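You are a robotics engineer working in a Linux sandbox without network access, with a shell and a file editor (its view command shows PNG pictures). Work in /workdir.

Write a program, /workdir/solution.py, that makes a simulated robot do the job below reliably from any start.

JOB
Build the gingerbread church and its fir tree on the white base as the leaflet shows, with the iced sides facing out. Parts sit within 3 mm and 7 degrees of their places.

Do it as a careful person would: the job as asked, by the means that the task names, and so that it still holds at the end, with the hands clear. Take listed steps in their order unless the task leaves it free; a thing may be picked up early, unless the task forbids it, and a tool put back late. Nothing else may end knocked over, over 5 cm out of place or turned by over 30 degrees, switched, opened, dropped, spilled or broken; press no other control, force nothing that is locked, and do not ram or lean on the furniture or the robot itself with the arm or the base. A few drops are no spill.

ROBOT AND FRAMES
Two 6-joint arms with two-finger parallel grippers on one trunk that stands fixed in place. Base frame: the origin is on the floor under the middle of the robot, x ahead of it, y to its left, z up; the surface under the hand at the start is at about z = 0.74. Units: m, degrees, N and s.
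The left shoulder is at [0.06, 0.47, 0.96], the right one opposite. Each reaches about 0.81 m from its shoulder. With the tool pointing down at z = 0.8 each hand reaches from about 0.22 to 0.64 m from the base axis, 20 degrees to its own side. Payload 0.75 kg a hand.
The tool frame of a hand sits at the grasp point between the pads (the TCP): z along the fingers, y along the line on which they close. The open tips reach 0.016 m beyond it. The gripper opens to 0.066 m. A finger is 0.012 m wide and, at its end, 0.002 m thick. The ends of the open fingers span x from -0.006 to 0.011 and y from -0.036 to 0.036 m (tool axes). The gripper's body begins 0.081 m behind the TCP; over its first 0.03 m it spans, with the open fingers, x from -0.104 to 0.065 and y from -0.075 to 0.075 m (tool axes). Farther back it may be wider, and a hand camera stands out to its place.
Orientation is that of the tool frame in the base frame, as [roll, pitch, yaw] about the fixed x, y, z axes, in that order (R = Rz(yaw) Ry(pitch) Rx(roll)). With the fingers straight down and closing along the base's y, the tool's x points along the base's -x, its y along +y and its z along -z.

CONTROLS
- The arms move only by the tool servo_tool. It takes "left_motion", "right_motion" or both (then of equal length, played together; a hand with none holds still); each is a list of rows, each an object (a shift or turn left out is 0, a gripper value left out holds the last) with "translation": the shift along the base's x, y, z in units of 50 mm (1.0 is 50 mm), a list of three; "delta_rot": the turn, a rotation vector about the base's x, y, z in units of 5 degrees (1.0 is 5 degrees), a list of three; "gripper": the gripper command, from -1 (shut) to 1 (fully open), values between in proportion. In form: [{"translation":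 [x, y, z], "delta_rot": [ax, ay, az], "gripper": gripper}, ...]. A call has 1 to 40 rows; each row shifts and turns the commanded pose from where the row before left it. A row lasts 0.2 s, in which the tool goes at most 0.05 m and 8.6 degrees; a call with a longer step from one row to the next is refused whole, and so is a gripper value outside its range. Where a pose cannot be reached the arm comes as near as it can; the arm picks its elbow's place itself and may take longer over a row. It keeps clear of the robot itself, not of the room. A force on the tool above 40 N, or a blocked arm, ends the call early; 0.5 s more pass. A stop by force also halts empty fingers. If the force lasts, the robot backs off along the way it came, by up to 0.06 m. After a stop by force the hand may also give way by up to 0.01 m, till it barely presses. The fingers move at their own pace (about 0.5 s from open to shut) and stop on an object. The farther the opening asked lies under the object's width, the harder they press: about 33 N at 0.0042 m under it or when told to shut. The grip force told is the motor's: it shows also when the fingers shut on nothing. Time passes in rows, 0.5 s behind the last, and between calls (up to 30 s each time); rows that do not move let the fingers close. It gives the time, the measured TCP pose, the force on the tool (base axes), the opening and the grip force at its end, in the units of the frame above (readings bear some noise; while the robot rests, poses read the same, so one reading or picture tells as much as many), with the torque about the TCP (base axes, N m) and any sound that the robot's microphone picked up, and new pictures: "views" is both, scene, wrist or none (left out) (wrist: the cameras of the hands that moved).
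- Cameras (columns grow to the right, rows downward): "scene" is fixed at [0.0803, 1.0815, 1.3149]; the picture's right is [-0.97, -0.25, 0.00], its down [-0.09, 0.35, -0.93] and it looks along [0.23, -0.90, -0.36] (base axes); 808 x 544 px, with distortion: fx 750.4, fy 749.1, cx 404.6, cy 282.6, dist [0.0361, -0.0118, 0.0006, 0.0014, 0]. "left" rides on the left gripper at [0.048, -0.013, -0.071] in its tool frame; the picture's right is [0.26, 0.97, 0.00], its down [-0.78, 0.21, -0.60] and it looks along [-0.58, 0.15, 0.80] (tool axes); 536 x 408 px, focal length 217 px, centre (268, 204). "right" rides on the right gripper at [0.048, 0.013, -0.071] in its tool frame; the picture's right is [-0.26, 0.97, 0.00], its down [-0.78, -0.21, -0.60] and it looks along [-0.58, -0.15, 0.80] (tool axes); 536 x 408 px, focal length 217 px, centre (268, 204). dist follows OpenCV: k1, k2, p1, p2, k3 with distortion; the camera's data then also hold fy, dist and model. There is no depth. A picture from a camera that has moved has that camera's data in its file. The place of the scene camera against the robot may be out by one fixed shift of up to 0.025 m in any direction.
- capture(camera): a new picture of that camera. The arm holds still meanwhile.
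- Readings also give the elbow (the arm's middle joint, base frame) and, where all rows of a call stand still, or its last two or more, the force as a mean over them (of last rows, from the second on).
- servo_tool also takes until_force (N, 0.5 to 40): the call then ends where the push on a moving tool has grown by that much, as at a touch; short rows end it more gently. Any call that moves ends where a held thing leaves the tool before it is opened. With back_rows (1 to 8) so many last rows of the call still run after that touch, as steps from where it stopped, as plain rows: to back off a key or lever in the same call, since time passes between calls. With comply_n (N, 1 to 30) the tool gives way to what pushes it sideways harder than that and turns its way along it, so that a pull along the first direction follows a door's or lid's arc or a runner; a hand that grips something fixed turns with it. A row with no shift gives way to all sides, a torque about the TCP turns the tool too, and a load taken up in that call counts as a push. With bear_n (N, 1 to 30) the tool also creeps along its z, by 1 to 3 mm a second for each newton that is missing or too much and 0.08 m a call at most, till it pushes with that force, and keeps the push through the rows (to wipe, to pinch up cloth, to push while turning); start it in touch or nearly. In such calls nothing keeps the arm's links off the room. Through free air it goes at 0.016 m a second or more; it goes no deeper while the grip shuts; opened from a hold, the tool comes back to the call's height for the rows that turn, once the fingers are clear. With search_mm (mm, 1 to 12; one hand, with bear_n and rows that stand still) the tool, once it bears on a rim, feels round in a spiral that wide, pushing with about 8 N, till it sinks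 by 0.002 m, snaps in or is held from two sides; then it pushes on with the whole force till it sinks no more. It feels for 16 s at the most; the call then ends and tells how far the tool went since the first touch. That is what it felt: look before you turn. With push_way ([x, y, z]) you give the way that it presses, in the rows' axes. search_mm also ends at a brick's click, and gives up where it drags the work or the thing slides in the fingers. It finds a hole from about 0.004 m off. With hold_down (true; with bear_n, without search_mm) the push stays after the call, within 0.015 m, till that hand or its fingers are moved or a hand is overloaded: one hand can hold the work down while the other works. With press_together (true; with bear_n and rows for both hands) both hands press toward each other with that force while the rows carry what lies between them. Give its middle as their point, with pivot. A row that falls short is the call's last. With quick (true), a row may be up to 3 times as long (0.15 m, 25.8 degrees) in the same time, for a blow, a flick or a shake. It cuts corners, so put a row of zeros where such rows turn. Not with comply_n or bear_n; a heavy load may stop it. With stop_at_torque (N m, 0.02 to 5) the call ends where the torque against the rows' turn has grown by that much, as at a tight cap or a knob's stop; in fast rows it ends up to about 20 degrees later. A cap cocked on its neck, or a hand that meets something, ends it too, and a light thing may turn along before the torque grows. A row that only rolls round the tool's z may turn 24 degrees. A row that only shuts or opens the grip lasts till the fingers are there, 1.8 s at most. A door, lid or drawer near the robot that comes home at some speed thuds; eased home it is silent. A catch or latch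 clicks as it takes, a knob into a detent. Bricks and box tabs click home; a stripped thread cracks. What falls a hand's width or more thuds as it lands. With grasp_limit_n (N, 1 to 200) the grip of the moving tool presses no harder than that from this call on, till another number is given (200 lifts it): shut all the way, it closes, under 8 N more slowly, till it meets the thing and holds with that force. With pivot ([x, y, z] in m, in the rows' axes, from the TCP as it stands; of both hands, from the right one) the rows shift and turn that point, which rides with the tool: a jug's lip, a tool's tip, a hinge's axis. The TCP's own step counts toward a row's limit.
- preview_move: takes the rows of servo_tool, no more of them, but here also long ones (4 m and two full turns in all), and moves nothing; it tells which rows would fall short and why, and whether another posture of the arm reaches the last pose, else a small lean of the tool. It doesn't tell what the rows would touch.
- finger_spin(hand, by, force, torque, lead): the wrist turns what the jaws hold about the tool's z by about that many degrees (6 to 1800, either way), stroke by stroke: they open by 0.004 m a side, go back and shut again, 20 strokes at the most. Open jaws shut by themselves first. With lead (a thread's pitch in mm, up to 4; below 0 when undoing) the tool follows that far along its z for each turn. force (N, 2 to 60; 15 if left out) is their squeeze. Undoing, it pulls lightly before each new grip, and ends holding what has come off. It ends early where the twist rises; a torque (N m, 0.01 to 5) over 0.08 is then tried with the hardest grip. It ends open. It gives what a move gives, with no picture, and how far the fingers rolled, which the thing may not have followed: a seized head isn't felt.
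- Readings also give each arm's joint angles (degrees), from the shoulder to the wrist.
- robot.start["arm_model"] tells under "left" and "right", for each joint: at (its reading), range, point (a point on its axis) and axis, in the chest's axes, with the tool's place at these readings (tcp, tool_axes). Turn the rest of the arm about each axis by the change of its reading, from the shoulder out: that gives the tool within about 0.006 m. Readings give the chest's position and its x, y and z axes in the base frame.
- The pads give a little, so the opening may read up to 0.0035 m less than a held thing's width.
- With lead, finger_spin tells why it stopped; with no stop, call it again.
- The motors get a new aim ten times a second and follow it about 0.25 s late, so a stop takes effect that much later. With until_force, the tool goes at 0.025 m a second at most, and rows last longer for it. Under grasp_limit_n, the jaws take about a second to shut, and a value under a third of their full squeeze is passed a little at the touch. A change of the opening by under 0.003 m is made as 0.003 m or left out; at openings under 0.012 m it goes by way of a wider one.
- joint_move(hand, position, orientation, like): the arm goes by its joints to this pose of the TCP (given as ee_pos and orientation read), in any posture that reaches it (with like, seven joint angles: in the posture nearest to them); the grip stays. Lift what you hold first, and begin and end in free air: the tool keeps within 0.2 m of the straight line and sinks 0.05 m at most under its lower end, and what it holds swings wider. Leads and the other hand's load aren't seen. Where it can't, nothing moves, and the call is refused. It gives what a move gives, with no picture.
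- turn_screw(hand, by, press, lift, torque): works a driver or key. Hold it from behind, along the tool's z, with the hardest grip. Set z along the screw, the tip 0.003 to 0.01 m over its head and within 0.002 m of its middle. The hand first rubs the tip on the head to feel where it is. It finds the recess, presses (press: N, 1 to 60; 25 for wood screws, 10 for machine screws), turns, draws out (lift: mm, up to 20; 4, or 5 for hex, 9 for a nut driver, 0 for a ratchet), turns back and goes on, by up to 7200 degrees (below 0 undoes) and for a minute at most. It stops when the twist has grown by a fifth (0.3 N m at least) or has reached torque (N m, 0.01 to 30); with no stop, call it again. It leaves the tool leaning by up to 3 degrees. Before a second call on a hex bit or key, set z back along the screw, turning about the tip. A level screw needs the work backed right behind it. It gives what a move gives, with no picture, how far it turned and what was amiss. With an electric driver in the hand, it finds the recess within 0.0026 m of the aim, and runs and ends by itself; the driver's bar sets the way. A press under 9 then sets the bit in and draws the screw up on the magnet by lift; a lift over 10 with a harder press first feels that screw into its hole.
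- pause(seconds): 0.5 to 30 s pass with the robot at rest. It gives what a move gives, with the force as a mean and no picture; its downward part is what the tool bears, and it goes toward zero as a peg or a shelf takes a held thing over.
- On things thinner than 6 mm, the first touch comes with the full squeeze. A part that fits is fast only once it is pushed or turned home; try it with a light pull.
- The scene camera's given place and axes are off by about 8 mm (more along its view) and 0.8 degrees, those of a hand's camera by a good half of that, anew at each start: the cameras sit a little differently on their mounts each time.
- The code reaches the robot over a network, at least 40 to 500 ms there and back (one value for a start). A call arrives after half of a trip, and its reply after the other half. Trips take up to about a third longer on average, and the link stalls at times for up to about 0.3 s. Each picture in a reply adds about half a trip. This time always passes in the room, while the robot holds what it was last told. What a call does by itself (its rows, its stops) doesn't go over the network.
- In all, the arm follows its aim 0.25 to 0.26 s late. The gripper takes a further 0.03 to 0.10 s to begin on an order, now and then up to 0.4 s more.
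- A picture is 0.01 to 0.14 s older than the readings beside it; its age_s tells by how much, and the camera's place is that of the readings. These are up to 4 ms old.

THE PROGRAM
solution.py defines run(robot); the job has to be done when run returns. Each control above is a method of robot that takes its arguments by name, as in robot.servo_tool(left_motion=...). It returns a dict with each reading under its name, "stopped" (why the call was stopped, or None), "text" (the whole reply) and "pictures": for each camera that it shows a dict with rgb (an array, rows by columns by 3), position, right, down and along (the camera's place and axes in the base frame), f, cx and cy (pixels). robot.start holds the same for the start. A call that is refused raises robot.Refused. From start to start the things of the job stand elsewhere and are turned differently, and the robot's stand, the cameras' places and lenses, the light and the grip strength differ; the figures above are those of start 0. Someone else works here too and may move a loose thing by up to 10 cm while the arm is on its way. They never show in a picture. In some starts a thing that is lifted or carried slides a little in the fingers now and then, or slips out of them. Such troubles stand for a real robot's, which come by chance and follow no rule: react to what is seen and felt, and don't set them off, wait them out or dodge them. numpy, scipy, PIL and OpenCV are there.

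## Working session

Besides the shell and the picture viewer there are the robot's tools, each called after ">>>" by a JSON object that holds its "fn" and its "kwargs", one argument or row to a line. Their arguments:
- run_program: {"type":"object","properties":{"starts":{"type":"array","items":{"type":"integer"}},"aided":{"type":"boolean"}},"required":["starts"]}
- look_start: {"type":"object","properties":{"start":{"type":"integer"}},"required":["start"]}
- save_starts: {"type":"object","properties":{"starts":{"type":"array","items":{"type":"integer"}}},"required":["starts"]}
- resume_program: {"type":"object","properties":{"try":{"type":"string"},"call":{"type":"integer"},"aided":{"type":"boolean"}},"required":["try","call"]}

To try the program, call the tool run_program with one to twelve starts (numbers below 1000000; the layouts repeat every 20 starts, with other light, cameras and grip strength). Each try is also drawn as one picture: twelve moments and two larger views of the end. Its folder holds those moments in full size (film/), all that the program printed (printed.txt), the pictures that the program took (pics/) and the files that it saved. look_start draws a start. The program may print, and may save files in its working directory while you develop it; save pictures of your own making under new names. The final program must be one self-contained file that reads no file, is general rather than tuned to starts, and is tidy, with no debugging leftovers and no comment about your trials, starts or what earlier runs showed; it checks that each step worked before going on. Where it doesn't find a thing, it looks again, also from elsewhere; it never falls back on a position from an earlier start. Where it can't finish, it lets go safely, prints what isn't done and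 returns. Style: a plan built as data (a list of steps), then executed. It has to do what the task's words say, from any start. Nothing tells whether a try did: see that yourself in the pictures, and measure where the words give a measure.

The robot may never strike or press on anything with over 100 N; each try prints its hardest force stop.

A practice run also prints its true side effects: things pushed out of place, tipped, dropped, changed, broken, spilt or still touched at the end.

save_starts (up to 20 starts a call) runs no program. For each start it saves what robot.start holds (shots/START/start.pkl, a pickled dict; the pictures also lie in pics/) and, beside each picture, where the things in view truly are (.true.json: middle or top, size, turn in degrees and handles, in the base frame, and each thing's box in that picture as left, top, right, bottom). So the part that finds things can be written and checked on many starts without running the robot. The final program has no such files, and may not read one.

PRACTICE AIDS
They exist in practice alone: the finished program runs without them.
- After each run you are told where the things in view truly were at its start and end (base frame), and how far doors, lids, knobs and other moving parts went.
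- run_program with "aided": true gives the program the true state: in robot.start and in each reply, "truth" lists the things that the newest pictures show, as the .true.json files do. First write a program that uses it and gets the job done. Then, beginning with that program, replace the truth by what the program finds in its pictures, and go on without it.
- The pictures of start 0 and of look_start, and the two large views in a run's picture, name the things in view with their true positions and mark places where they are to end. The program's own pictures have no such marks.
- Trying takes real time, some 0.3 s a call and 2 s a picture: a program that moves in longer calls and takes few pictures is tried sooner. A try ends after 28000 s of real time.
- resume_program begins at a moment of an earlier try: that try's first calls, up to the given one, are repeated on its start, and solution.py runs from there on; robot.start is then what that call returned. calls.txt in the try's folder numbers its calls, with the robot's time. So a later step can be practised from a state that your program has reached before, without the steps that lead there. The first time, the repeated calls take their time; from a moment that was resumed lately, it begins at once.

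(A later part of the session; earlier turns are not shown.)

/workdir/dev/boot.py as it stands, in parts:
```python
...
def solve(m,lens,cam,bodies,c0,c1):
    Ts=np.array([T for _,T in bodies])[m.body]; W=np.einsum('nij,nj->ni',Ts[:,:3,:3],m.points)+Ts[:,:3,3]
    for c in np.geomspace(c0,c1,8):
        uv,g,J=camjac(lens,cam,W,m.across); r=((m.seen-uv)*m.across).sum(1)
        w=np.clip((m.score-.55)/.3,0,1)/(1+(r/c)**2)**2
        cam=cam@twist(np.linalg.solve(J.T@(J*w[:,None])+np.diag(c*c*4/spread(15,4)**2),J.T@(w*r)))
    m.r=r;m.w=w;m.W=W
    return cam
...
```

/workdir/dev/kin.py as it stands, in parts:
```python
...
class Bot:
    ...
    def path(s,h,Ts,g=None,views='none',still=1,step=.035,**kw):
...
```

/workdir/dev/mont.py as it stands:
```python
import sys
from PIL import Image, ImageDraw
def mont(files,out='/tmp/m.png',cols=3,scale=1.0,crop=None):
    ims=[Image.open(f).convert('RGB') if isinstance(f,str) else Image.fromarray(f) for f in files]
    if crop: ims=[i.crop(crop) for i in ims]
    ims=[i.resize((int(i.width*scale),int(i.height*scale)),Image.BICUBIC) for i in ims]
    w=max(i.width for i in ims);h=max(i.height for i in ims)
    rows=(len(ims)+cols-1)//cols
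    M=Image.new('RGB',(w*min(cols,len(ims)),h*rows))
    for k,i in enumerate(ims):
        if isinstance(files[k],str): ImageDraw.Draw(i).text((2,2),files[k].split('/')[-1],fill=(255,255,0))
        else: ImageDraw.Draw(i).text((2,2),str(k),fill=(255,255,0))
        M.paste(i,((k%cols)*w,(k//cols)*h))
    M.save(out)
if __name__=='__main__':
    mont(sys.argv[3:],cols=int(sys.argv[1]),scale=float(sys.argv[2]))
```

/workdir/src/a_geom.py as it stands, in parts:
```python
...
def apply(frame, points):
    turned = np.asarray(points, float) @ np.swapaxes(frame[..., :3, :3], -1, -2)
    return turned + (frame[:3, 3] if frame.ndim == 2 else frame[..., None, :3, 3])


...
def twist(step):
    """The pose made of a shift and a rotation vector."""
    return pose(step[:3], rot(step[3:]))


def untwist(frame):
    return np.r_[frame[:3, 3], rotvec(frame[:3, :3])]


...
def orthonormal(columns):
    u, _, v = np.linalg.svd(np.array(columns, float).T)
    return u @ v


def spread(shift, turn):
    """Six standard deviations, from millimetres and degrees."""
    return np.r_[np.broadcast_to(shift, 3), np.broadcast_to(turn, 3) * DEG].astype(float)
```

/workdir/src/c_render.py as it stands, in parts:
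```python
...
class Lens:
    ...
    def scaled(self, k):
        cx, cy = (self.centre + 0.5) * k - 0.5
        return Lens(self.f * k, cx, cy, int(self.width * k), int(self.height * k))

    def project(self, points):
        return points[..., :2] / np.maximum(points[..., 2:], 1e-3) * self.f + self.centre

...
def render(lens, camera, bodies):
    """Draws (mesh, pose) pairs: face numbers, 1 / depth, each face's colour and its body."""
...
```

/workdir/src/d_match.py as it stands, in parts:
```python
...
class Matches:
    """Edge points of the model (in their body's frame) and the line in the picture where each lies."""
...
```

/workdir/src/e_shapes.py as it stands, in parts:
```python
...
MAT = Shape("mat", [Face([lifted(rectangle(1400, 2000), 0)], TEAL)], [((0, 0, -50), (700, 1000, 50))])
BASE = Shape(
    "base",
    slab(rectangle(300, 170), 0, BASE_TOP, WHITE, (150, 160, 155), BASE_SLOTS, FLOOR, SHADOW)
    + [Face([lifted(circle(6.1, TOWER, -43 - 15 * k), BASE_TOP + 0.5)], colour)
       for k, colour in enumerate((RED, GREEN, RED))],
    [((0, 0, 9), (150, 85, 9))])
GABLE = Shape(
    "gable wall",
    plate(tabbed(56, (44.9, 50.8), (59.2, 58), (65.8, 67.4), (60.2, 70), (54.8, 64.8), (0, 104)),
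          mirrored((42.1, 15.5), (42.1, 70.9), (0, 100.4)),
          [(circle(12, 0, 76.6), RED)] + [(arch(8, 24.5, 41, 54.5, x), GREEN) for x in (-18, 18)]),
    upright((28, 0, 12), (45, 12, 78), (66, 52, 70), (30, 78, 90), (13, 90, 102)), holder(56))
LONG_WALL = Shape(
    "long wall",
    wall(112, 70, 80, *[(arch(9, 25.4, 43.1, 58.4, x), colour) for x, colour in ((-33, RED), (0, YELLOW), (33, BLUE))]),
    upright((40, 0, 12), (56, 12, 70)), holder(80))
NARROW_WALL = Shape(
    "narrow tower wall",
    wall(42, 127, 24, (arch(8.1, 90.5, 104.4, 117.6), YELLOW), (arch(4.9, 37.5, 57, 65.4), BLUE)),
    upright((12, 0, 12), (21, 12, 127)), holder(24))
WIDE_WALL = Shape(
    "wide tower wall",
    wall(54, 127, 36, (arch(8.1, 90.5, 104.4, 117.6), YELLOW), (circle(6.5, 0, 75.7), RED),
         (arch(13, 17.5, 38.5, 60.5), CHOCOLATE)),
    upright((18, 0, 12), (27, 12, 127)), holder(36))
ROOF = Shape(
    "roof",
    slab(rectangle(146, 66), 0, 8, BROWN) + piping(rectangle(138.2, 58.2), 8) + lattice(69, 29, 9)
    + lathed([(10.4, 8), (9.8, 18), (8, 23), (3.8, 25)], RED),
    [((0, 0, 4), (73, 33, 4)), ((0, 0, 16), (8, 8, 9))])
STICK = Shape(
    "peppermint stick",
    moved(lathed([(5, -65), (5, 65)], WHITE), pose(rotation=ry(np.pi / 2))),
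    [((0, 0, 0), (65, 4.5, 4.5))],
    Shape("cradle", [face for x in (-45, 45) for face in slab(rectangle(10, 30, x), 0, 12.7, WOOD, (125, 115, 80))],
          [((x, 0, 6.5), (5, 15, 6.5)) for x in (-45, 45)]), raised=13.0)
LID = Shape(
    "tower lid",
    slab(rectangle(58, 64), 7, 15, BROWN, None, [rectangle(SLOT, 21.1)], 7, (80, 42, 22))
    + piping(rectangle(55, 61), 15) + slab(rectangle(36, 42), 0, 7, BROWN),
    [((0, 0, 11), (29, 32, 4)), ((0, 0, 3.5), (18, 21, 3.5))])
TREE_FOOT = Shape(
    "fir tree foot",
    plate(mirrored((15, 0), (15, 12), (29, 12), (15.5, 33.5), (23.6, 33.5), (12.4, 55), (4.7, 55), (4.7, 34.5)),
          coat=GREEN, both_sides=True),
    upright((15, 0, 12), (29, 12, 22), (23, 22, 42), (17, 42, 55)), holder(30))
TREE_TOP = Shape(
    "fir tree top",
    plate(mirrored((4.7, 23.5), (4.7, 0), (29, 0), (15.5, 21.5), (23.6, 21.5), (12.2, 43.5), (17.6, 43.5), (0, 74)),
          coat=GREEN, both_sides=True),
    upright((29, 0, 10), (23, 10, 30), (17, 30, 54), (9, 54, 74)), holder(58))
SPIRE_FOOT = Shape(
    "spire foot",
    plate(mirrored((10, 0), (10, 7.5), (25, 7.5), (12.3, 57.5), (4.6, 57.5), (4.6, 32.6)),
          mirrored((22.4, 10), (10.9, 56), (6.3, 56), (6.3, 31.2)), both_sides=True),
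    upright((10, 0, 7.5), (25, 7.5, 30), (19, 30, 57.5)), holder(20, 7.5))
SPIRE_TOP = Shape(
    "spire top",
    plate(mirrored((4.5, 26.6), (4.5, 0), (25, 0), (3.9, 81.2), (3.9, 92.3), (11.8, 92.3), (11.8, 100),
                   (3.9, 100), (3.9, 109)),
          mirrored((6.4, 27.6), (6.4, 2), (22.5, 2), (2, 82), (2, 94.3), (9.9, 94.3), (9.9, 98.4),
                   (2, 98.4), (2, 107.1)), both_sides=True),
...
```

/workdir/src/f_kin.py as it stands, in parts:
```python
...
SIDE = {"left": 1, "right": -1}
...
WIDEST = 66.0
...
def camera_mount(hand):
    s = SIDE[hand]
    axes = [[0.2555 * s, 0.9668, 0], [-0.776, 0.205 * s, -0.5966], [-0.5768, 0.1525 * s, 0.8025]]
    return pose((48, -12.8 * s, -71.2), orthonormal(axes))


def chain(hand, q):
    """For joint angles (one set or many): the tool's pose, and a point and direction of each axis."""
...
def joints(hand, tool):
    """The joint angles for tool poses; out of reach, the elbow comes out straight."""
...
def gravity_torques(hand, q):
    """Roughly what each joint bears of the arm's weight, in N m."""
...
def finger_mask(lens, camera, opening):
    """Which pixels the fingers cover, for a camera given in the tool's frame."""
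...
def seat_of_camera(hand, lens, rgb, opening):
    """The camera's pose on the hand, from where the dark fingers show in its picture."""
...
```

View /tmp/m.png

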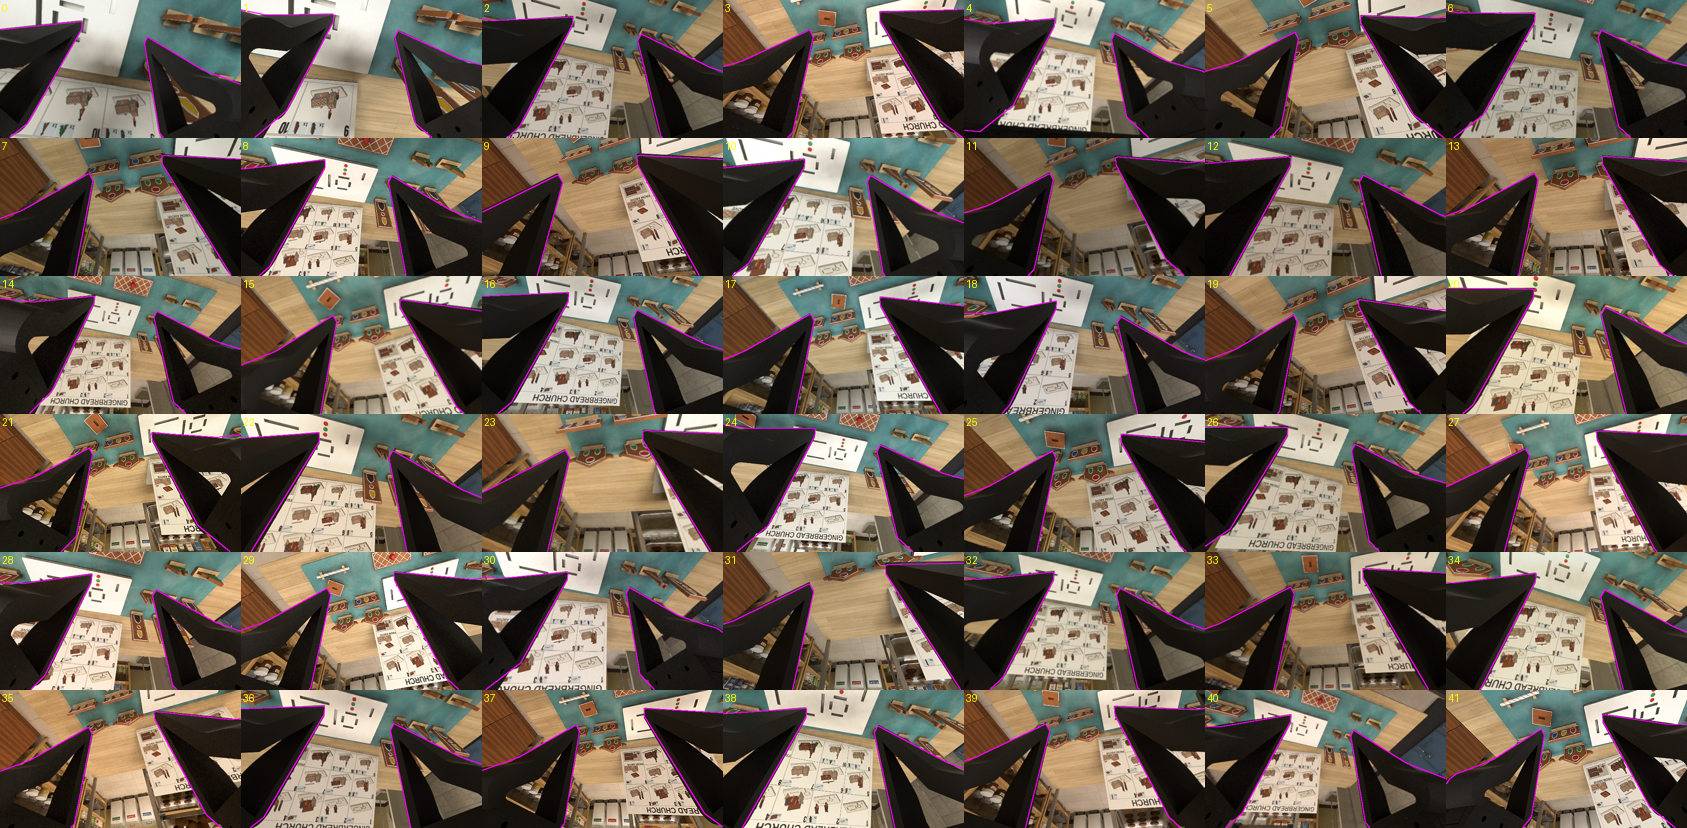

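```bash
cd /workdir && cat > src/g_world.py <<'E'
from f_kin import *  # DEV

# ---------------------------------------------------------------- what is believed about the room
# One Kalman filter holds the errors of both arms, of their cameras and of every thing's pose.


def adjoint(frame):
    """Carries a small shift and turn, given in a frame, over to the base frame."""
    out = np.zeros((6, 6))
    out[:3, :3] = out[3:, 3:] = frame[:3, :3]
    out[:3, 3:] = np.cross(frame[:3, 3], frame[:3, :3].T).T
    return out


class Frame:
    """A pose that is estimated against a parent: another frame, an arm, or nothing."""

    def __init__(self, world, parent, local, doubt):
        self.world, self.parent, self.local = world, parent, local
        self.block = world.enrol(self, doubt)

    @property
    def pose(self):
        return self.local if self.parent is None else self.parent.pose @ self.local

    def motion(self):
        """How the frame moves with each of the filter's unknowns."""
        out = np.zeros((6, self.world.size)) if self.parent is None else self.parent.motion()
        out[:, self.block] += adjoint(self.pose)
        return out

    def correct(self, step):
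        self.local = self.local @ twist(step[self.block])

    def attach(self, parent, doubt, place=None):
        """Ties the frame to a new parent, where it is now or at the given place."""
        place = self.pose if place is None else place
        self.parent, self.local = parent, inv(parent.pose) @ place
        self.world.reset(self.block, doubt)


class Thing(Frame):
    def __init__(self, world, shape, parent, local, doubt):
        super().__init__(world, parent, local, doubt)
        self.shape, self.name = shape, shape.name
        self.edges, self.match = 0, 0.0  # in the last picture: edge points due, and the share found


class ArmModel:
    """Where a tool truly is for given joint readings: each joint is offset and sags."""

    def __init__(self, world, hand):
        self.world, self.hand = world, hand
        self.q, self.opening, self.local = np.zeros(6), WIDEST, np.zeros(12)
        self.block = world.enrol(self, np.array([1, 1, 1, 2.5, 2.5, 4, 0.01, 0.1, 0.2, 0.6, 0.6, 0.01]) * DEG)
        self.camera = Frame(world, self, camera_mount(hand), spread(4, 0.4))

    def errors(self, q):
        return self.local[:6] + self.local[6:] * gravity_torques(self.hand, q)

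    def tool_at(self, q):
        return chain(self.hand, q + self.errors(q))[0]

    def joints_for(self, tool):
        q = joints(self.hand, tool)
        return q - self.errors(q - self.local[:6])

    @property
    def pose(self):
        return self.tool_at(self.q)

    def motion(self):
        _, points, axes = chain(self.hand, self.q + self.errors(self.q))
        columns = np.c_[np.cross(points, axes), axes].T
        out = np.zeros((6, self.world.size))
        out[:, self.block] = np.c_[columns, columns * gravity_torques(self.hand, self.q)]
        return out

    def correct(self, step):
        self.local = self.local + step[self.block]

    def moved_to(self, q):
        far = min(1.0, np.abs(q - self.q).max() / (40 * DEG))
        self.world.loosen(self.block[:6], np.array([0.04, 0.05, 0.06, 0.12, 0.12, 0.12]) * DEG * np.sqrt(far + 0.03))
        self.q = q


class View:
    """A picture, its lens and the pixels in it that tell nothing."""

    def __init__(self, picture):
        self.rgb = np.asarray(picture["rgb"])
        height, width = self.rgb.shape[:2]
        self.lens = Lens(picture["f"], picture["cx"] - 0.5, picture["cy"] - 0.5, width, height)
        self.told = pose(np.array(picture["position"]) * 1000,
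                         orthonormal([picture[axis] for axis in ("right", "down", "along")]))
        self.hidden = np.zeros((height, width), bool)

    def hide_fingers(self, seat, opening):
        fingers = finger_mask(self.lens, seat, opening)
        away = cv2.distanceTransform(1 - fingers, cv2.DIST_L2, 3)
        soft = cv2.GaussianBlur(self.rgb, (3, 3), 0)
        black = ((soft.max(2) < 95) & (np.ptp(soft, axis=2) < 16) & (away < 25)).astype(np.uint8)
        black = cv2.dilate(cv2.erode(black, np.ones((11, 11), np.uint8)), np.ones((15, 15), np.uint8))
        self.hidden = (away < 3) | (black > 0)


# Passes of a fit: the picture's scale, the pixels searched, and the misses (full pixels) still heeded.
WIDE = ((0.25, 4, 12, 4), (0.5, 5, 8, 2))
CLOSE = ((0.5, 4, 5, 1.5), (1.0, 3, 2.5, 0.8), (1.0, 2, 1.0, 0.6))
SHAPE_DOUBT = spread(0.12, 0.2)  # no single picture places a thing better than this


class World:
    def __init__(self):
        self.members, self.things, self.covariance = [], [], np.zeros((0, 0))

    @property
    def size(self):
        return len(self.covariance)

    def enrol(self, member, doubt):
        block = np.arange(self.size, self.size + len(doubt))
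        self.members.append(member)
        self.covariance = np.pad(self.covariance, (0, len(doubt)))
        self.loosen(block, doubt)
        return block

    def loosen(self, block, doubt):
        self.covariance[block, block] += np.square(doubt)

    def reset(self, block, doubt):
        self.covariance[block, :] = self.covariance[:, block] = 0
        self.loosen(block, doubt)

    def add(self, shape, parent, local, doubt):
        self.things.append(Thing(self, shape, parent, local, doubt))
        return self.things[-1]

    def shift(self, step):
        for member in self.members:
            member.correct(step)

    def evidence(self, view, camera, things, found, tolerance, trust):
        """Sums up what the matched edges say, as information about the filter's unknowns."""
        eye, eye_motion = camera.pose, camera.motion()
        information, pull = np.zeros((self.size, self.size)), np.zeros(self.size)
        for number, thing in enumerate(things):
            own = found.body == number
            thing.edges, thing.match = int(own.sum()), 0.0
            if thing.edges < 6:
                continue
            points, across = apply(thing.pose, found.points[own]), found.across[own]
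            near = apply(inv(eye), points)
            miss = ((found.seen[own] - view.lens.project(near)) * across).sum(1)
            weight = np.clip((found.score[own] - 0.55) / 0.3, 0, 1) / (1 + (miss / tolerance) ** 2) ** 2
            thing.match = float(np.mean(weight > 0.2))
            if thing.match < trust:
                continue
            slope = np.c_[across, -(across * near[:, :2]).sum(1) / near[:, 2]] * view.lens.f / near[:, 2:]
            slope, middle = slope @ eye[:3, :3].T, points.mean(0)
            rows = np.c_[slope, np.cross(points - middle, slope)]
            square = rows.T @ (rows * weight[:, None]) / tolerance ** 2
            cap = np.linalg.inv(np.eye(6) + square * SHAPE_DOUBT ** 2)
            link = adjoint(pose(-middle)) @ (thing.motion() - eye_motion)
            information += link.T @ (cap @ square @ link)
            pull += link.T @ (cap @ (rows.T @ (weight * miss))) / tolerance ** 2
        return information, pull

    def fit(self, view, camera, passes=CLOSE, things=None):
        """Adjusts all poses until the drawn edges lie on those in the picture."""
        things = self.things if things is None else things
        prior, total = np.linalg.inv(self.covariance), np.zeros(self.size)
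        for scale, reach, first, last in passes:
            found = Matches(view.rgb, view.hidden, view.lens, camera.pose,
                            [(thing.shape.mesh, thing.pose) for thing in things], reach, scale, 3, 6000)
            for tolerance in np.geomspace(first, last, 4):
                information, pull = self.evidence(view, camera, things, found, tolerance, 0.25 * (reach <= 2))
                step = np.linalg.solve(prior + information, pull - prior @ total)
                self.shift(step)
                total += step
        covariance = np.linalg.inv(prior + information)
        self.covariance = (covariance + covariance.T) / 2
E
cat > dev/common.py <<'E'
import sys; sys.path[:0]=['/workdir/src','/workdir/dev']
import os; os.environ['OPENBLAS_NUM_THREADS']='1'
from g_world import *
import pickle,time,json
from mont import mont
np.set_printoptions(precision=2,suppress=True,linewidth=200)
OFF={s:np.array(o+(0,))*50. for s,o in enumerate([(0,0),(-1,2),(0,2),(0,-1),(0,2),(1,1),(0,2),(0,2),(0,0),(0,0),(0,0),(0,2),(0,3),(1,-1),(-1,0),(0,0),(-1,1),(0,2),(-1,1),(1,1)])}
LAY=[(GABLE,530,-270),(GABLE,530,-415),(LONG_WALL,440,-285),(LONG_WALL,440,-425),(NARROW_WALL,530,340),(NARROW_WALL,530,255),(WIDE_WALL,530,165),(WIDE_WALL,425,325),(SPIRE_FOOT,425,170),(SPIRE_TOP,425,245),(TREE_FOOT,315,210),(TREE_TOP,315,310),(ROOF,300,-150),(ROOF,300,40),(STICK,295,-380)]
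def lidof(s):
    t=[t for c in ['scene','right'] for t in json.load(open(f'/workdir/shots/{s}/pics/000_{c}.true.json'))['things'] if 'lid' in t['name']][0]
    return at(t['centre'][0]*1000,t['centre'][1]*1000,0,t['yaw'])
def furnish(w,off,lid):
    flat=spread((1.5,1.5,.1),(.1,.1,1.5))
    w.mat=w.add(MAT,None,at(0,0,750),spread((.01,.01,3),.02))
    w.base=w.add(BASE,w.mat,at(460+off[0],-50+off[1],0,-90),flat)
    for sh,x,y in LAY:
        T=at(x+off[0],y+off[1],0,-90)
        if sh.stand: w.add(sh,w.add(sh.stand,w.mat,T,flat),at(0,0,sh.raised),spread((.4,.3,.1),(.7,.1,.5)))
        else: w.add(sh,w.mat,T,flat)
    w.add(LID,w.mat,lid,flat)
def overlay(view,cam,things,k=1,hid=True):
    fa,_,col,own=render(view.lens.scaled(k),cam,[(t.shape.mesh,t.pose) for t in things]); im=cv2.resize(view.rgb,fa.shape[::-1],interpolation=cv2.INTER_CUBIC)
    o=own[fa]; e=(o!=np.roll(o,1,0))|(o!=np.roll(o,1,1))
    if hid: e&=cv2.resize(view.hidden.astype(np.uint8),fa.shape[::-1])==0
    im[e]=(im[e]*.3+np.array([255,0,255])*.7).astype(np.uint8); return im
def e6(v): return '[%s | %s]'%(' '.join('%.2f'%x for x in v[:3]),' '.join('%.2f'%(x/DEG) for x in v[3:]))
E
cat > dev/t10.py <<'E'
from common import *
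L=pickle.load(open('/workdir/runs/004_start4/log.pkl','rb')); V=pickle.load(open('V.pkl','rb'))
w=World(); A={h:ArmModel(w,h) for h in SIDE}; furnish(w,OFF[4],lidof(4))
for h,a in A.items():
    vs=[View(v['c']) for v in V if v['hand']==h]
    a.camera.attach(a,spread(.8,.4),a.pose@seat_of_camera(h,vs[0].lens,np.max([v.rgb for v in vs[:4]],0),66)); print(a.camera.local[:3,3]-camera_mount(h)[:3,3])
A['left'].local[:6]=np.array([1,0,0,-1,2,2])*DEG;A['right'].local[5]=5*DEG
for v in V:
    a=A[v['hand']]; view=View(v['c']); a.moved_to(joints(a.hand,view.told@inv(camera_mount(a.hand)))); view.hide_fingers(a.camera.local,66)
    c0=a.camera.pose; t=time.time(); w.fit(view,a.camera,WIDE+CLOSE)
    print(v['i'],a.hand[0],e6(gap(a.camera.pose,c0)),a.local[:6]/DEG,a.local[7:11]/DEG,a.camera.local[:3,3]-camera_mount(a.hand)[:3,3],'%.2f %.2fs'%(sum(t.match*t.edges for t in w.things)/sum(t.edges for t in w.things),time.time()-t))
for t in w.things: print(t.name,e6(untwist(t.local)))
E
cd dev && python3 t10.py
```

```text
[3.85 5.35 0.3 ]
[ 0.3   1.15 -0.4 ]
3 l [3.22 0.70 0.29 | -0.37 0.17 0.41] [ 1.99 -0.04 -0.24 -0.9   1.58  2.44] [-0.   -0.02 -0.    0.01] [3.89 5.49 0.41] 0.73 0.42s
4 l [0.58 0.64 -0.33 | -0.51 -0.05 0.18] [ 2.08  0.28 -0.56 -2.14  1.61  3.19] [-0.07  0.   -0.18 -0.05] [4.17 5.27 0.56] 0.68 0.41s
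5 l [0.88 0.00 -0.12 | -0.64 -0.22 -0.36] [ 1.81  0.25 -0.32 -1.8   1.53  2.39] [-0.07 -0.06 -0.3  -0.06] [3.21 4.71 1.64] 0.74 0.31s
6 l [-1.83 -2.18 -2.59 | 0.45 0.44 0.16] [ 1.38  0.23 -0.04 -1.85  1.79  1.72] [-0.   -0.18 -0.54  0.  ] [3.15 4.87 2.19] 0.48 0.23s
7 l [0.44 -0.52 0.16 | 0.22 0.27 -0.26] [ 1.27  0.38  0.29 -1.74  2.11  1.76] [ 0.01 -0.38 -0.57  0.28] [3.05 4.98 2.06] 0.72 0.43s
8 l [0.04 -0.21 -0.00 | -0.07 -0.02 0.00] [ 1.26  0.37  0.25 -1.78  2.07  1.77] [ 0.01 -0.37 -0.49  0.31] [3.04 4.98 2.03] 0.75 0.37s
9 l [-0.79 0.01 0.21 | -0.19 0.07 0.05] [ 1.24  0.3   0.33 -1.76  2.02  1.56] [ 0.01 -0.36 -0.48  0.36] [2.98 5.   1.69] 0.73 0.35s
10 l [-1.59 0.33 -1.55 | -0.03 0.25 -0.15] [ 1.21  0.41 -0.12 -1.92  1.85  1.71] [-0.01 -0.1  -0.39  0.12] [2.91 5.04 1.35] 0.64 0.44s
11 l [0.70 -0.41 0.95 | -0.17 -0.19 0.01] [ 1.24  0.38 -0.32 -1.83  1.85  1.6 ] [-0.02 -0.04 -0.43  0.09] [2.83 5.06 1.36] 0.78 0.35s
12 l [0.47 -0.29 0.91 | 0.05 -0.09 0.05] [ 1.21  0.36 -0.28 -1.79  1.91  1.51] [-0.02 -0.1  -0.42  0.07] [2.87 5.03 1.04] 0.66 0.33s
13 l [-0.16 -0.08 0.21 | 0.17 0.16 -0.06] [ 1.18  0.39 -0.29 -1.74  2.11  1.53] [-0.02 -0.11 -0.45  0.07] [2.84 5.01 0.96] 0.72 0.41s
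14 l [-1.19 0.10 -1.16 | -0.11 0.29 0.02] [ 1.19  0.48 -0.19 -1.85  1.93  1.49] [-0.03 -0.08 -0.44 -0.02] [2.85 5.01 0.79] 0.65 0.32s
15 l [-0.13 -0.42 -0.22 | 0.16 0.09 -0.19] [ 1.08  0.48 -0.18 -1.72  1.94  1.42] [-0.03 -0.09 -0.17 -0.03] [2.87 4.97 0.93] 0.47 0.30s
16 l [0.21 0.37 0.54 | -0.01 -0.07 0.03] [ 1.11  0.46 -0.23 -1.74  1.96  1.43] [-0.03 -0.1  -0.18 -0.04] [2.88 4.96 0.87] 0.58 0.42s
17 l [0.37 0.94 0.49 | 0.20 -0.05 -0.01] [ 1.17  0.42 -0.27 -1.53  2.08  1.42] [-0.03 -0.09 -0.3  -0.01] [2.9  5.   0.83] 0.80 0.25s
18 l [0.13 0.63 -0.21 | 0.03 0.08 0.02] [ 1.25  0.42 -0.23 -1.55  2.14  1.46] [-0.03 -0.09 -0.28 -0.02] [2.93 4.99 0.84] 0.69 0.35s
19 l [-0.88 -0.25 -0.19 | -0.13 0.20 0.01] [ 1.21  0.4  -0.18 -1.79  2.05  1.53] [-0.03 -0.08 -0.18 -0.11] [2.98 4.98 0.78] 0.69 0.27s
21 r [2.64 1.41 1.09 | 0.81 0.18 -1.26] [-0.15  0.06 -0.14  0.6  -0.51  5.91] [ 0.01 -0.02 -0.   -0.  ] [ 0.3   1.19 -0.39] 0.78 0.34s
22 r [-0.51 1.42 0.27 | 0.01 0.36 0.26] [-0.08  0.16 -0.29  0.68 -0.21  5.84] [ 0.01 -0.04  0.   -0.  ] [-0.46  1.1  -0.34] 0.77 0.36s
23 r [-0.64 -0.00 0.17 | 0.13 0.02 0.03] [-0.05 -0.03 -0.16  0.7  -0.38  5.89] [ 0.02 -0.04  0.11 -0.01] [-0.41  1.02 -0.61] 0.85 0.27s
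24 r [-1.16 -0.80 -0.50 | 0.10 0.05 0.02] [-0.03 -0.09  0.62  0.7  -0.61  6.  ] [ 0.02 -0.17 -0.13 -0.28] [-0.49  1.09 -1.34] 0.75 0.32s
25 r [1.75 0.56 -0.01 | 0.19 -0.21 -0.11] [-0.05  0.29 -0.36  0.62 -0.53  6.17] [-0.04  0.08 -0.03  0.26] [-0.29  1.1  -0.49] 0.73 0.26s
26 r [0.51 0.21 0.28 | 0.05 -0.20 0.13] [-0.04  0.23 -0.32  0.75 -0.62  5.94] [-0.03  0.06  0.03  0.25] [-0.27  1.08 -0.34] 0.64 0.35s
27 r [0.08 -0.02 0.25 | 0.05 -0.01 -0.07] [-0.05  0.21 -0.31  0.77 -0.61  5.98] [-0.03  0.05  0.08  0.25] [-0.28  1.09 -0.34] 0.63 0.22s
28 r [0.06 -0.21 -0.24 | -0.11 0.00 -0.03] [-0.05  0.19 -0.29  0.69 -0.64  6.02] [-0.03  0.05  0.15  0.27] [-0.28  1.08 -0.36] 0.04 0.36s
29 r [0.01 0.73 -0.24 | -0.08 -0.05 0.04] [ 0.06  0.22 -0.29  0.58 -0.7   6.1 ] [-0.03  0.05  0.08  0.25] [-0.33  1.04 -0.33] 0.64 0.44s
30 r [-0.23 -1.67 0.13 | -0.11 -0.15 -0.31] [-0.02 -0.19  0.34  0.61 -0.44  6.13] [ 0.01 -0.11  0.12  0.22] [-0.27  0.95  0.11] 0.71 0.33s
31 r [0.37 -0.69 0.27 | -0.01 0.03 0.00] [-0.11  0.04  0.05  0.54 -0.44  6.12] [-0.01 -0.04  0.11  0.13] [-0.35  0.91 -0.62] 0.66 0.35s
32 r [0.05 0.45 -0.04 | 0.13 -0.05 0.12] [-0.1   0.06  0.08  0.54 -0.62  6.1 ] [-0.   -0.06  0.07  0.02] [-0.33  0.93 -0.64] 0.65 0.26s
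33 r [0.08 0.69 0.20 | -0.01 -0.04 0.10] [-0.01  0.09  0.05  0.51 -0.61  6.1 ] [-0.01 -0.06  0.09  0.06] [-0.43  0.92 -0.68] 0.65 0.45s
34 r [0.49 -0.14 0.27 | -0.07 -0.02 -0.03] [-0.04  0.13 -0.1   0.43 -0.56  6.16] [-0.01 -0.03  0.12  0.02] [-0.53  0.93 -0.86] 0.59 0.32s
35 r [-0.20 -0.51 -0.43 | -0.12 0.13 -0.12] [-0.09  0.21 -0.08  0.45 -0.46  6.19] [-0.02 -0.02  0.15  0.06] [-0.52  0.91 -0.79] 0.47 0.30s
36 r [0.23 -0.66 0.42 | -0.02 -0.14 -0.05] [-0.2   0.13 -0.06  0.44 -0.53  6.11] [-0.02 -0.02  0.14  0.01] [-0.52  0.97 -0.95] 0.63 0.37s
37 r [-1.65 0.35 -0.60 | -0.11 0.30 0.23] [-0.07  0.16 -0.04  0.61 -0.38  5.97] [-0.01 -0.02  0.06  0.07] [-0.44  1.   -0.97] 0.78 0.35s
38 r [-0.62 -0.43 -0.01 | 0.18 0.12 -0.00] [-0.04  0.04  0.16  0.6  -0.61  6.18] [-0.01 -0.01  0.07  0.08] [-0.47  0.97 -1.11] 0.57 0.35s
39 r [0.17 -0.17 0.36 | 0.01 -0.10 0.16] [-0.06 -0.02  0.16  0.52 -0.55  6.09] [-0.01 -0.01  0.13  0.09] [-0.47  0.98 -1.14] 0.71 0.34s
mat [-0.01 0.00 748.86 | -0.01 -0.09 0.10]
base [460.07 51.36 0.01 | 0.06 -0.03 -89.58]
holder [531.37 -168.28 -0.07 | 0.04 -0.02 -89.61]
gable wall [-0.02 -0.03 0.08 | -0.04 -0.01 0.05]
holder [532.24 -313.70 0.07 | -0.00 -0.08 -89.68]
gable wall [-0.10 -0.07 0.13 | -0.00 -0.06 -0.06]
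holder [441.37 -183.96 -0.13 | 0.03 -0.11 -89.84]
long wall [-0.06 -0.04 0.10 | -0.10 -0.00 0.07]
holder [442.25 -324.14 -0.14 | 0.12 -0.16 -89.69]
long wall [-0.00 0.08 0.13 | -0.05 -0.04 -0.05]
holder [527.29 442.04 0.10 | 0.07 0.01 -89.53]
narrow tower wall [0.23 -0.01 0.12 | 0.18 0.05 -0.15]
holder [527.77 356.94 0.08 | 0.08 -0.04 -89.52]
narrow tower wall [0.27 -0.08 0.18 | 0.14 0.02 0.08]
holder [528.44 266.92 -0.07 | 0.08 0.02 -89.47]
wide tower wall [0.12 0.17 0.06 | 0.13 0.06 -0.14]
holder [422.46 426.04 -0.05 | 0.16 -0.04 -89.56]
wide tower wall [-0.08 0.07 0.09 | 0.02 0.02 -0.06]
holder [423.48 271.17 -0.11 | 0.04 0.01 -89.79]
spire foot [0.14 0.15 -0.07 | 0.18 0.03 0.12]
holder [422.98 346.12 -0.06 | 0.17 -0.07 -89.61]
spire top [0.12 -0.05 0.00 | -0.15 0.03 -0.24]
holder [313.33 310.22 -0.24 | -0.02 -0.03 -89.49]
fir tree foot [0.15 0.02 -0.11 | 0.15 0.01 0.07]
holder [312.60 410.03 -0.11 | 0.13 -0.01 -89.60]
fir tree top [-0.18 -0.14 -0.02 | -0.08 -0.01 0.21]
roof [300.68 -49.64 -0.25 | 0.08 0.01 -89.70]
roof [299.59 140.16 -0.25 | 0.04 -0.03 -89.61]
cradle [296.96 -279.92 -0.01 | -0.01 -0.01 -89.87]
peppermint stick [-0.17 0.09 12.95 | -0.86 -0.03 -0.02]
tower lid [381.12 -313.43 0.11 | -0.10 -0.02 61.96]
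```

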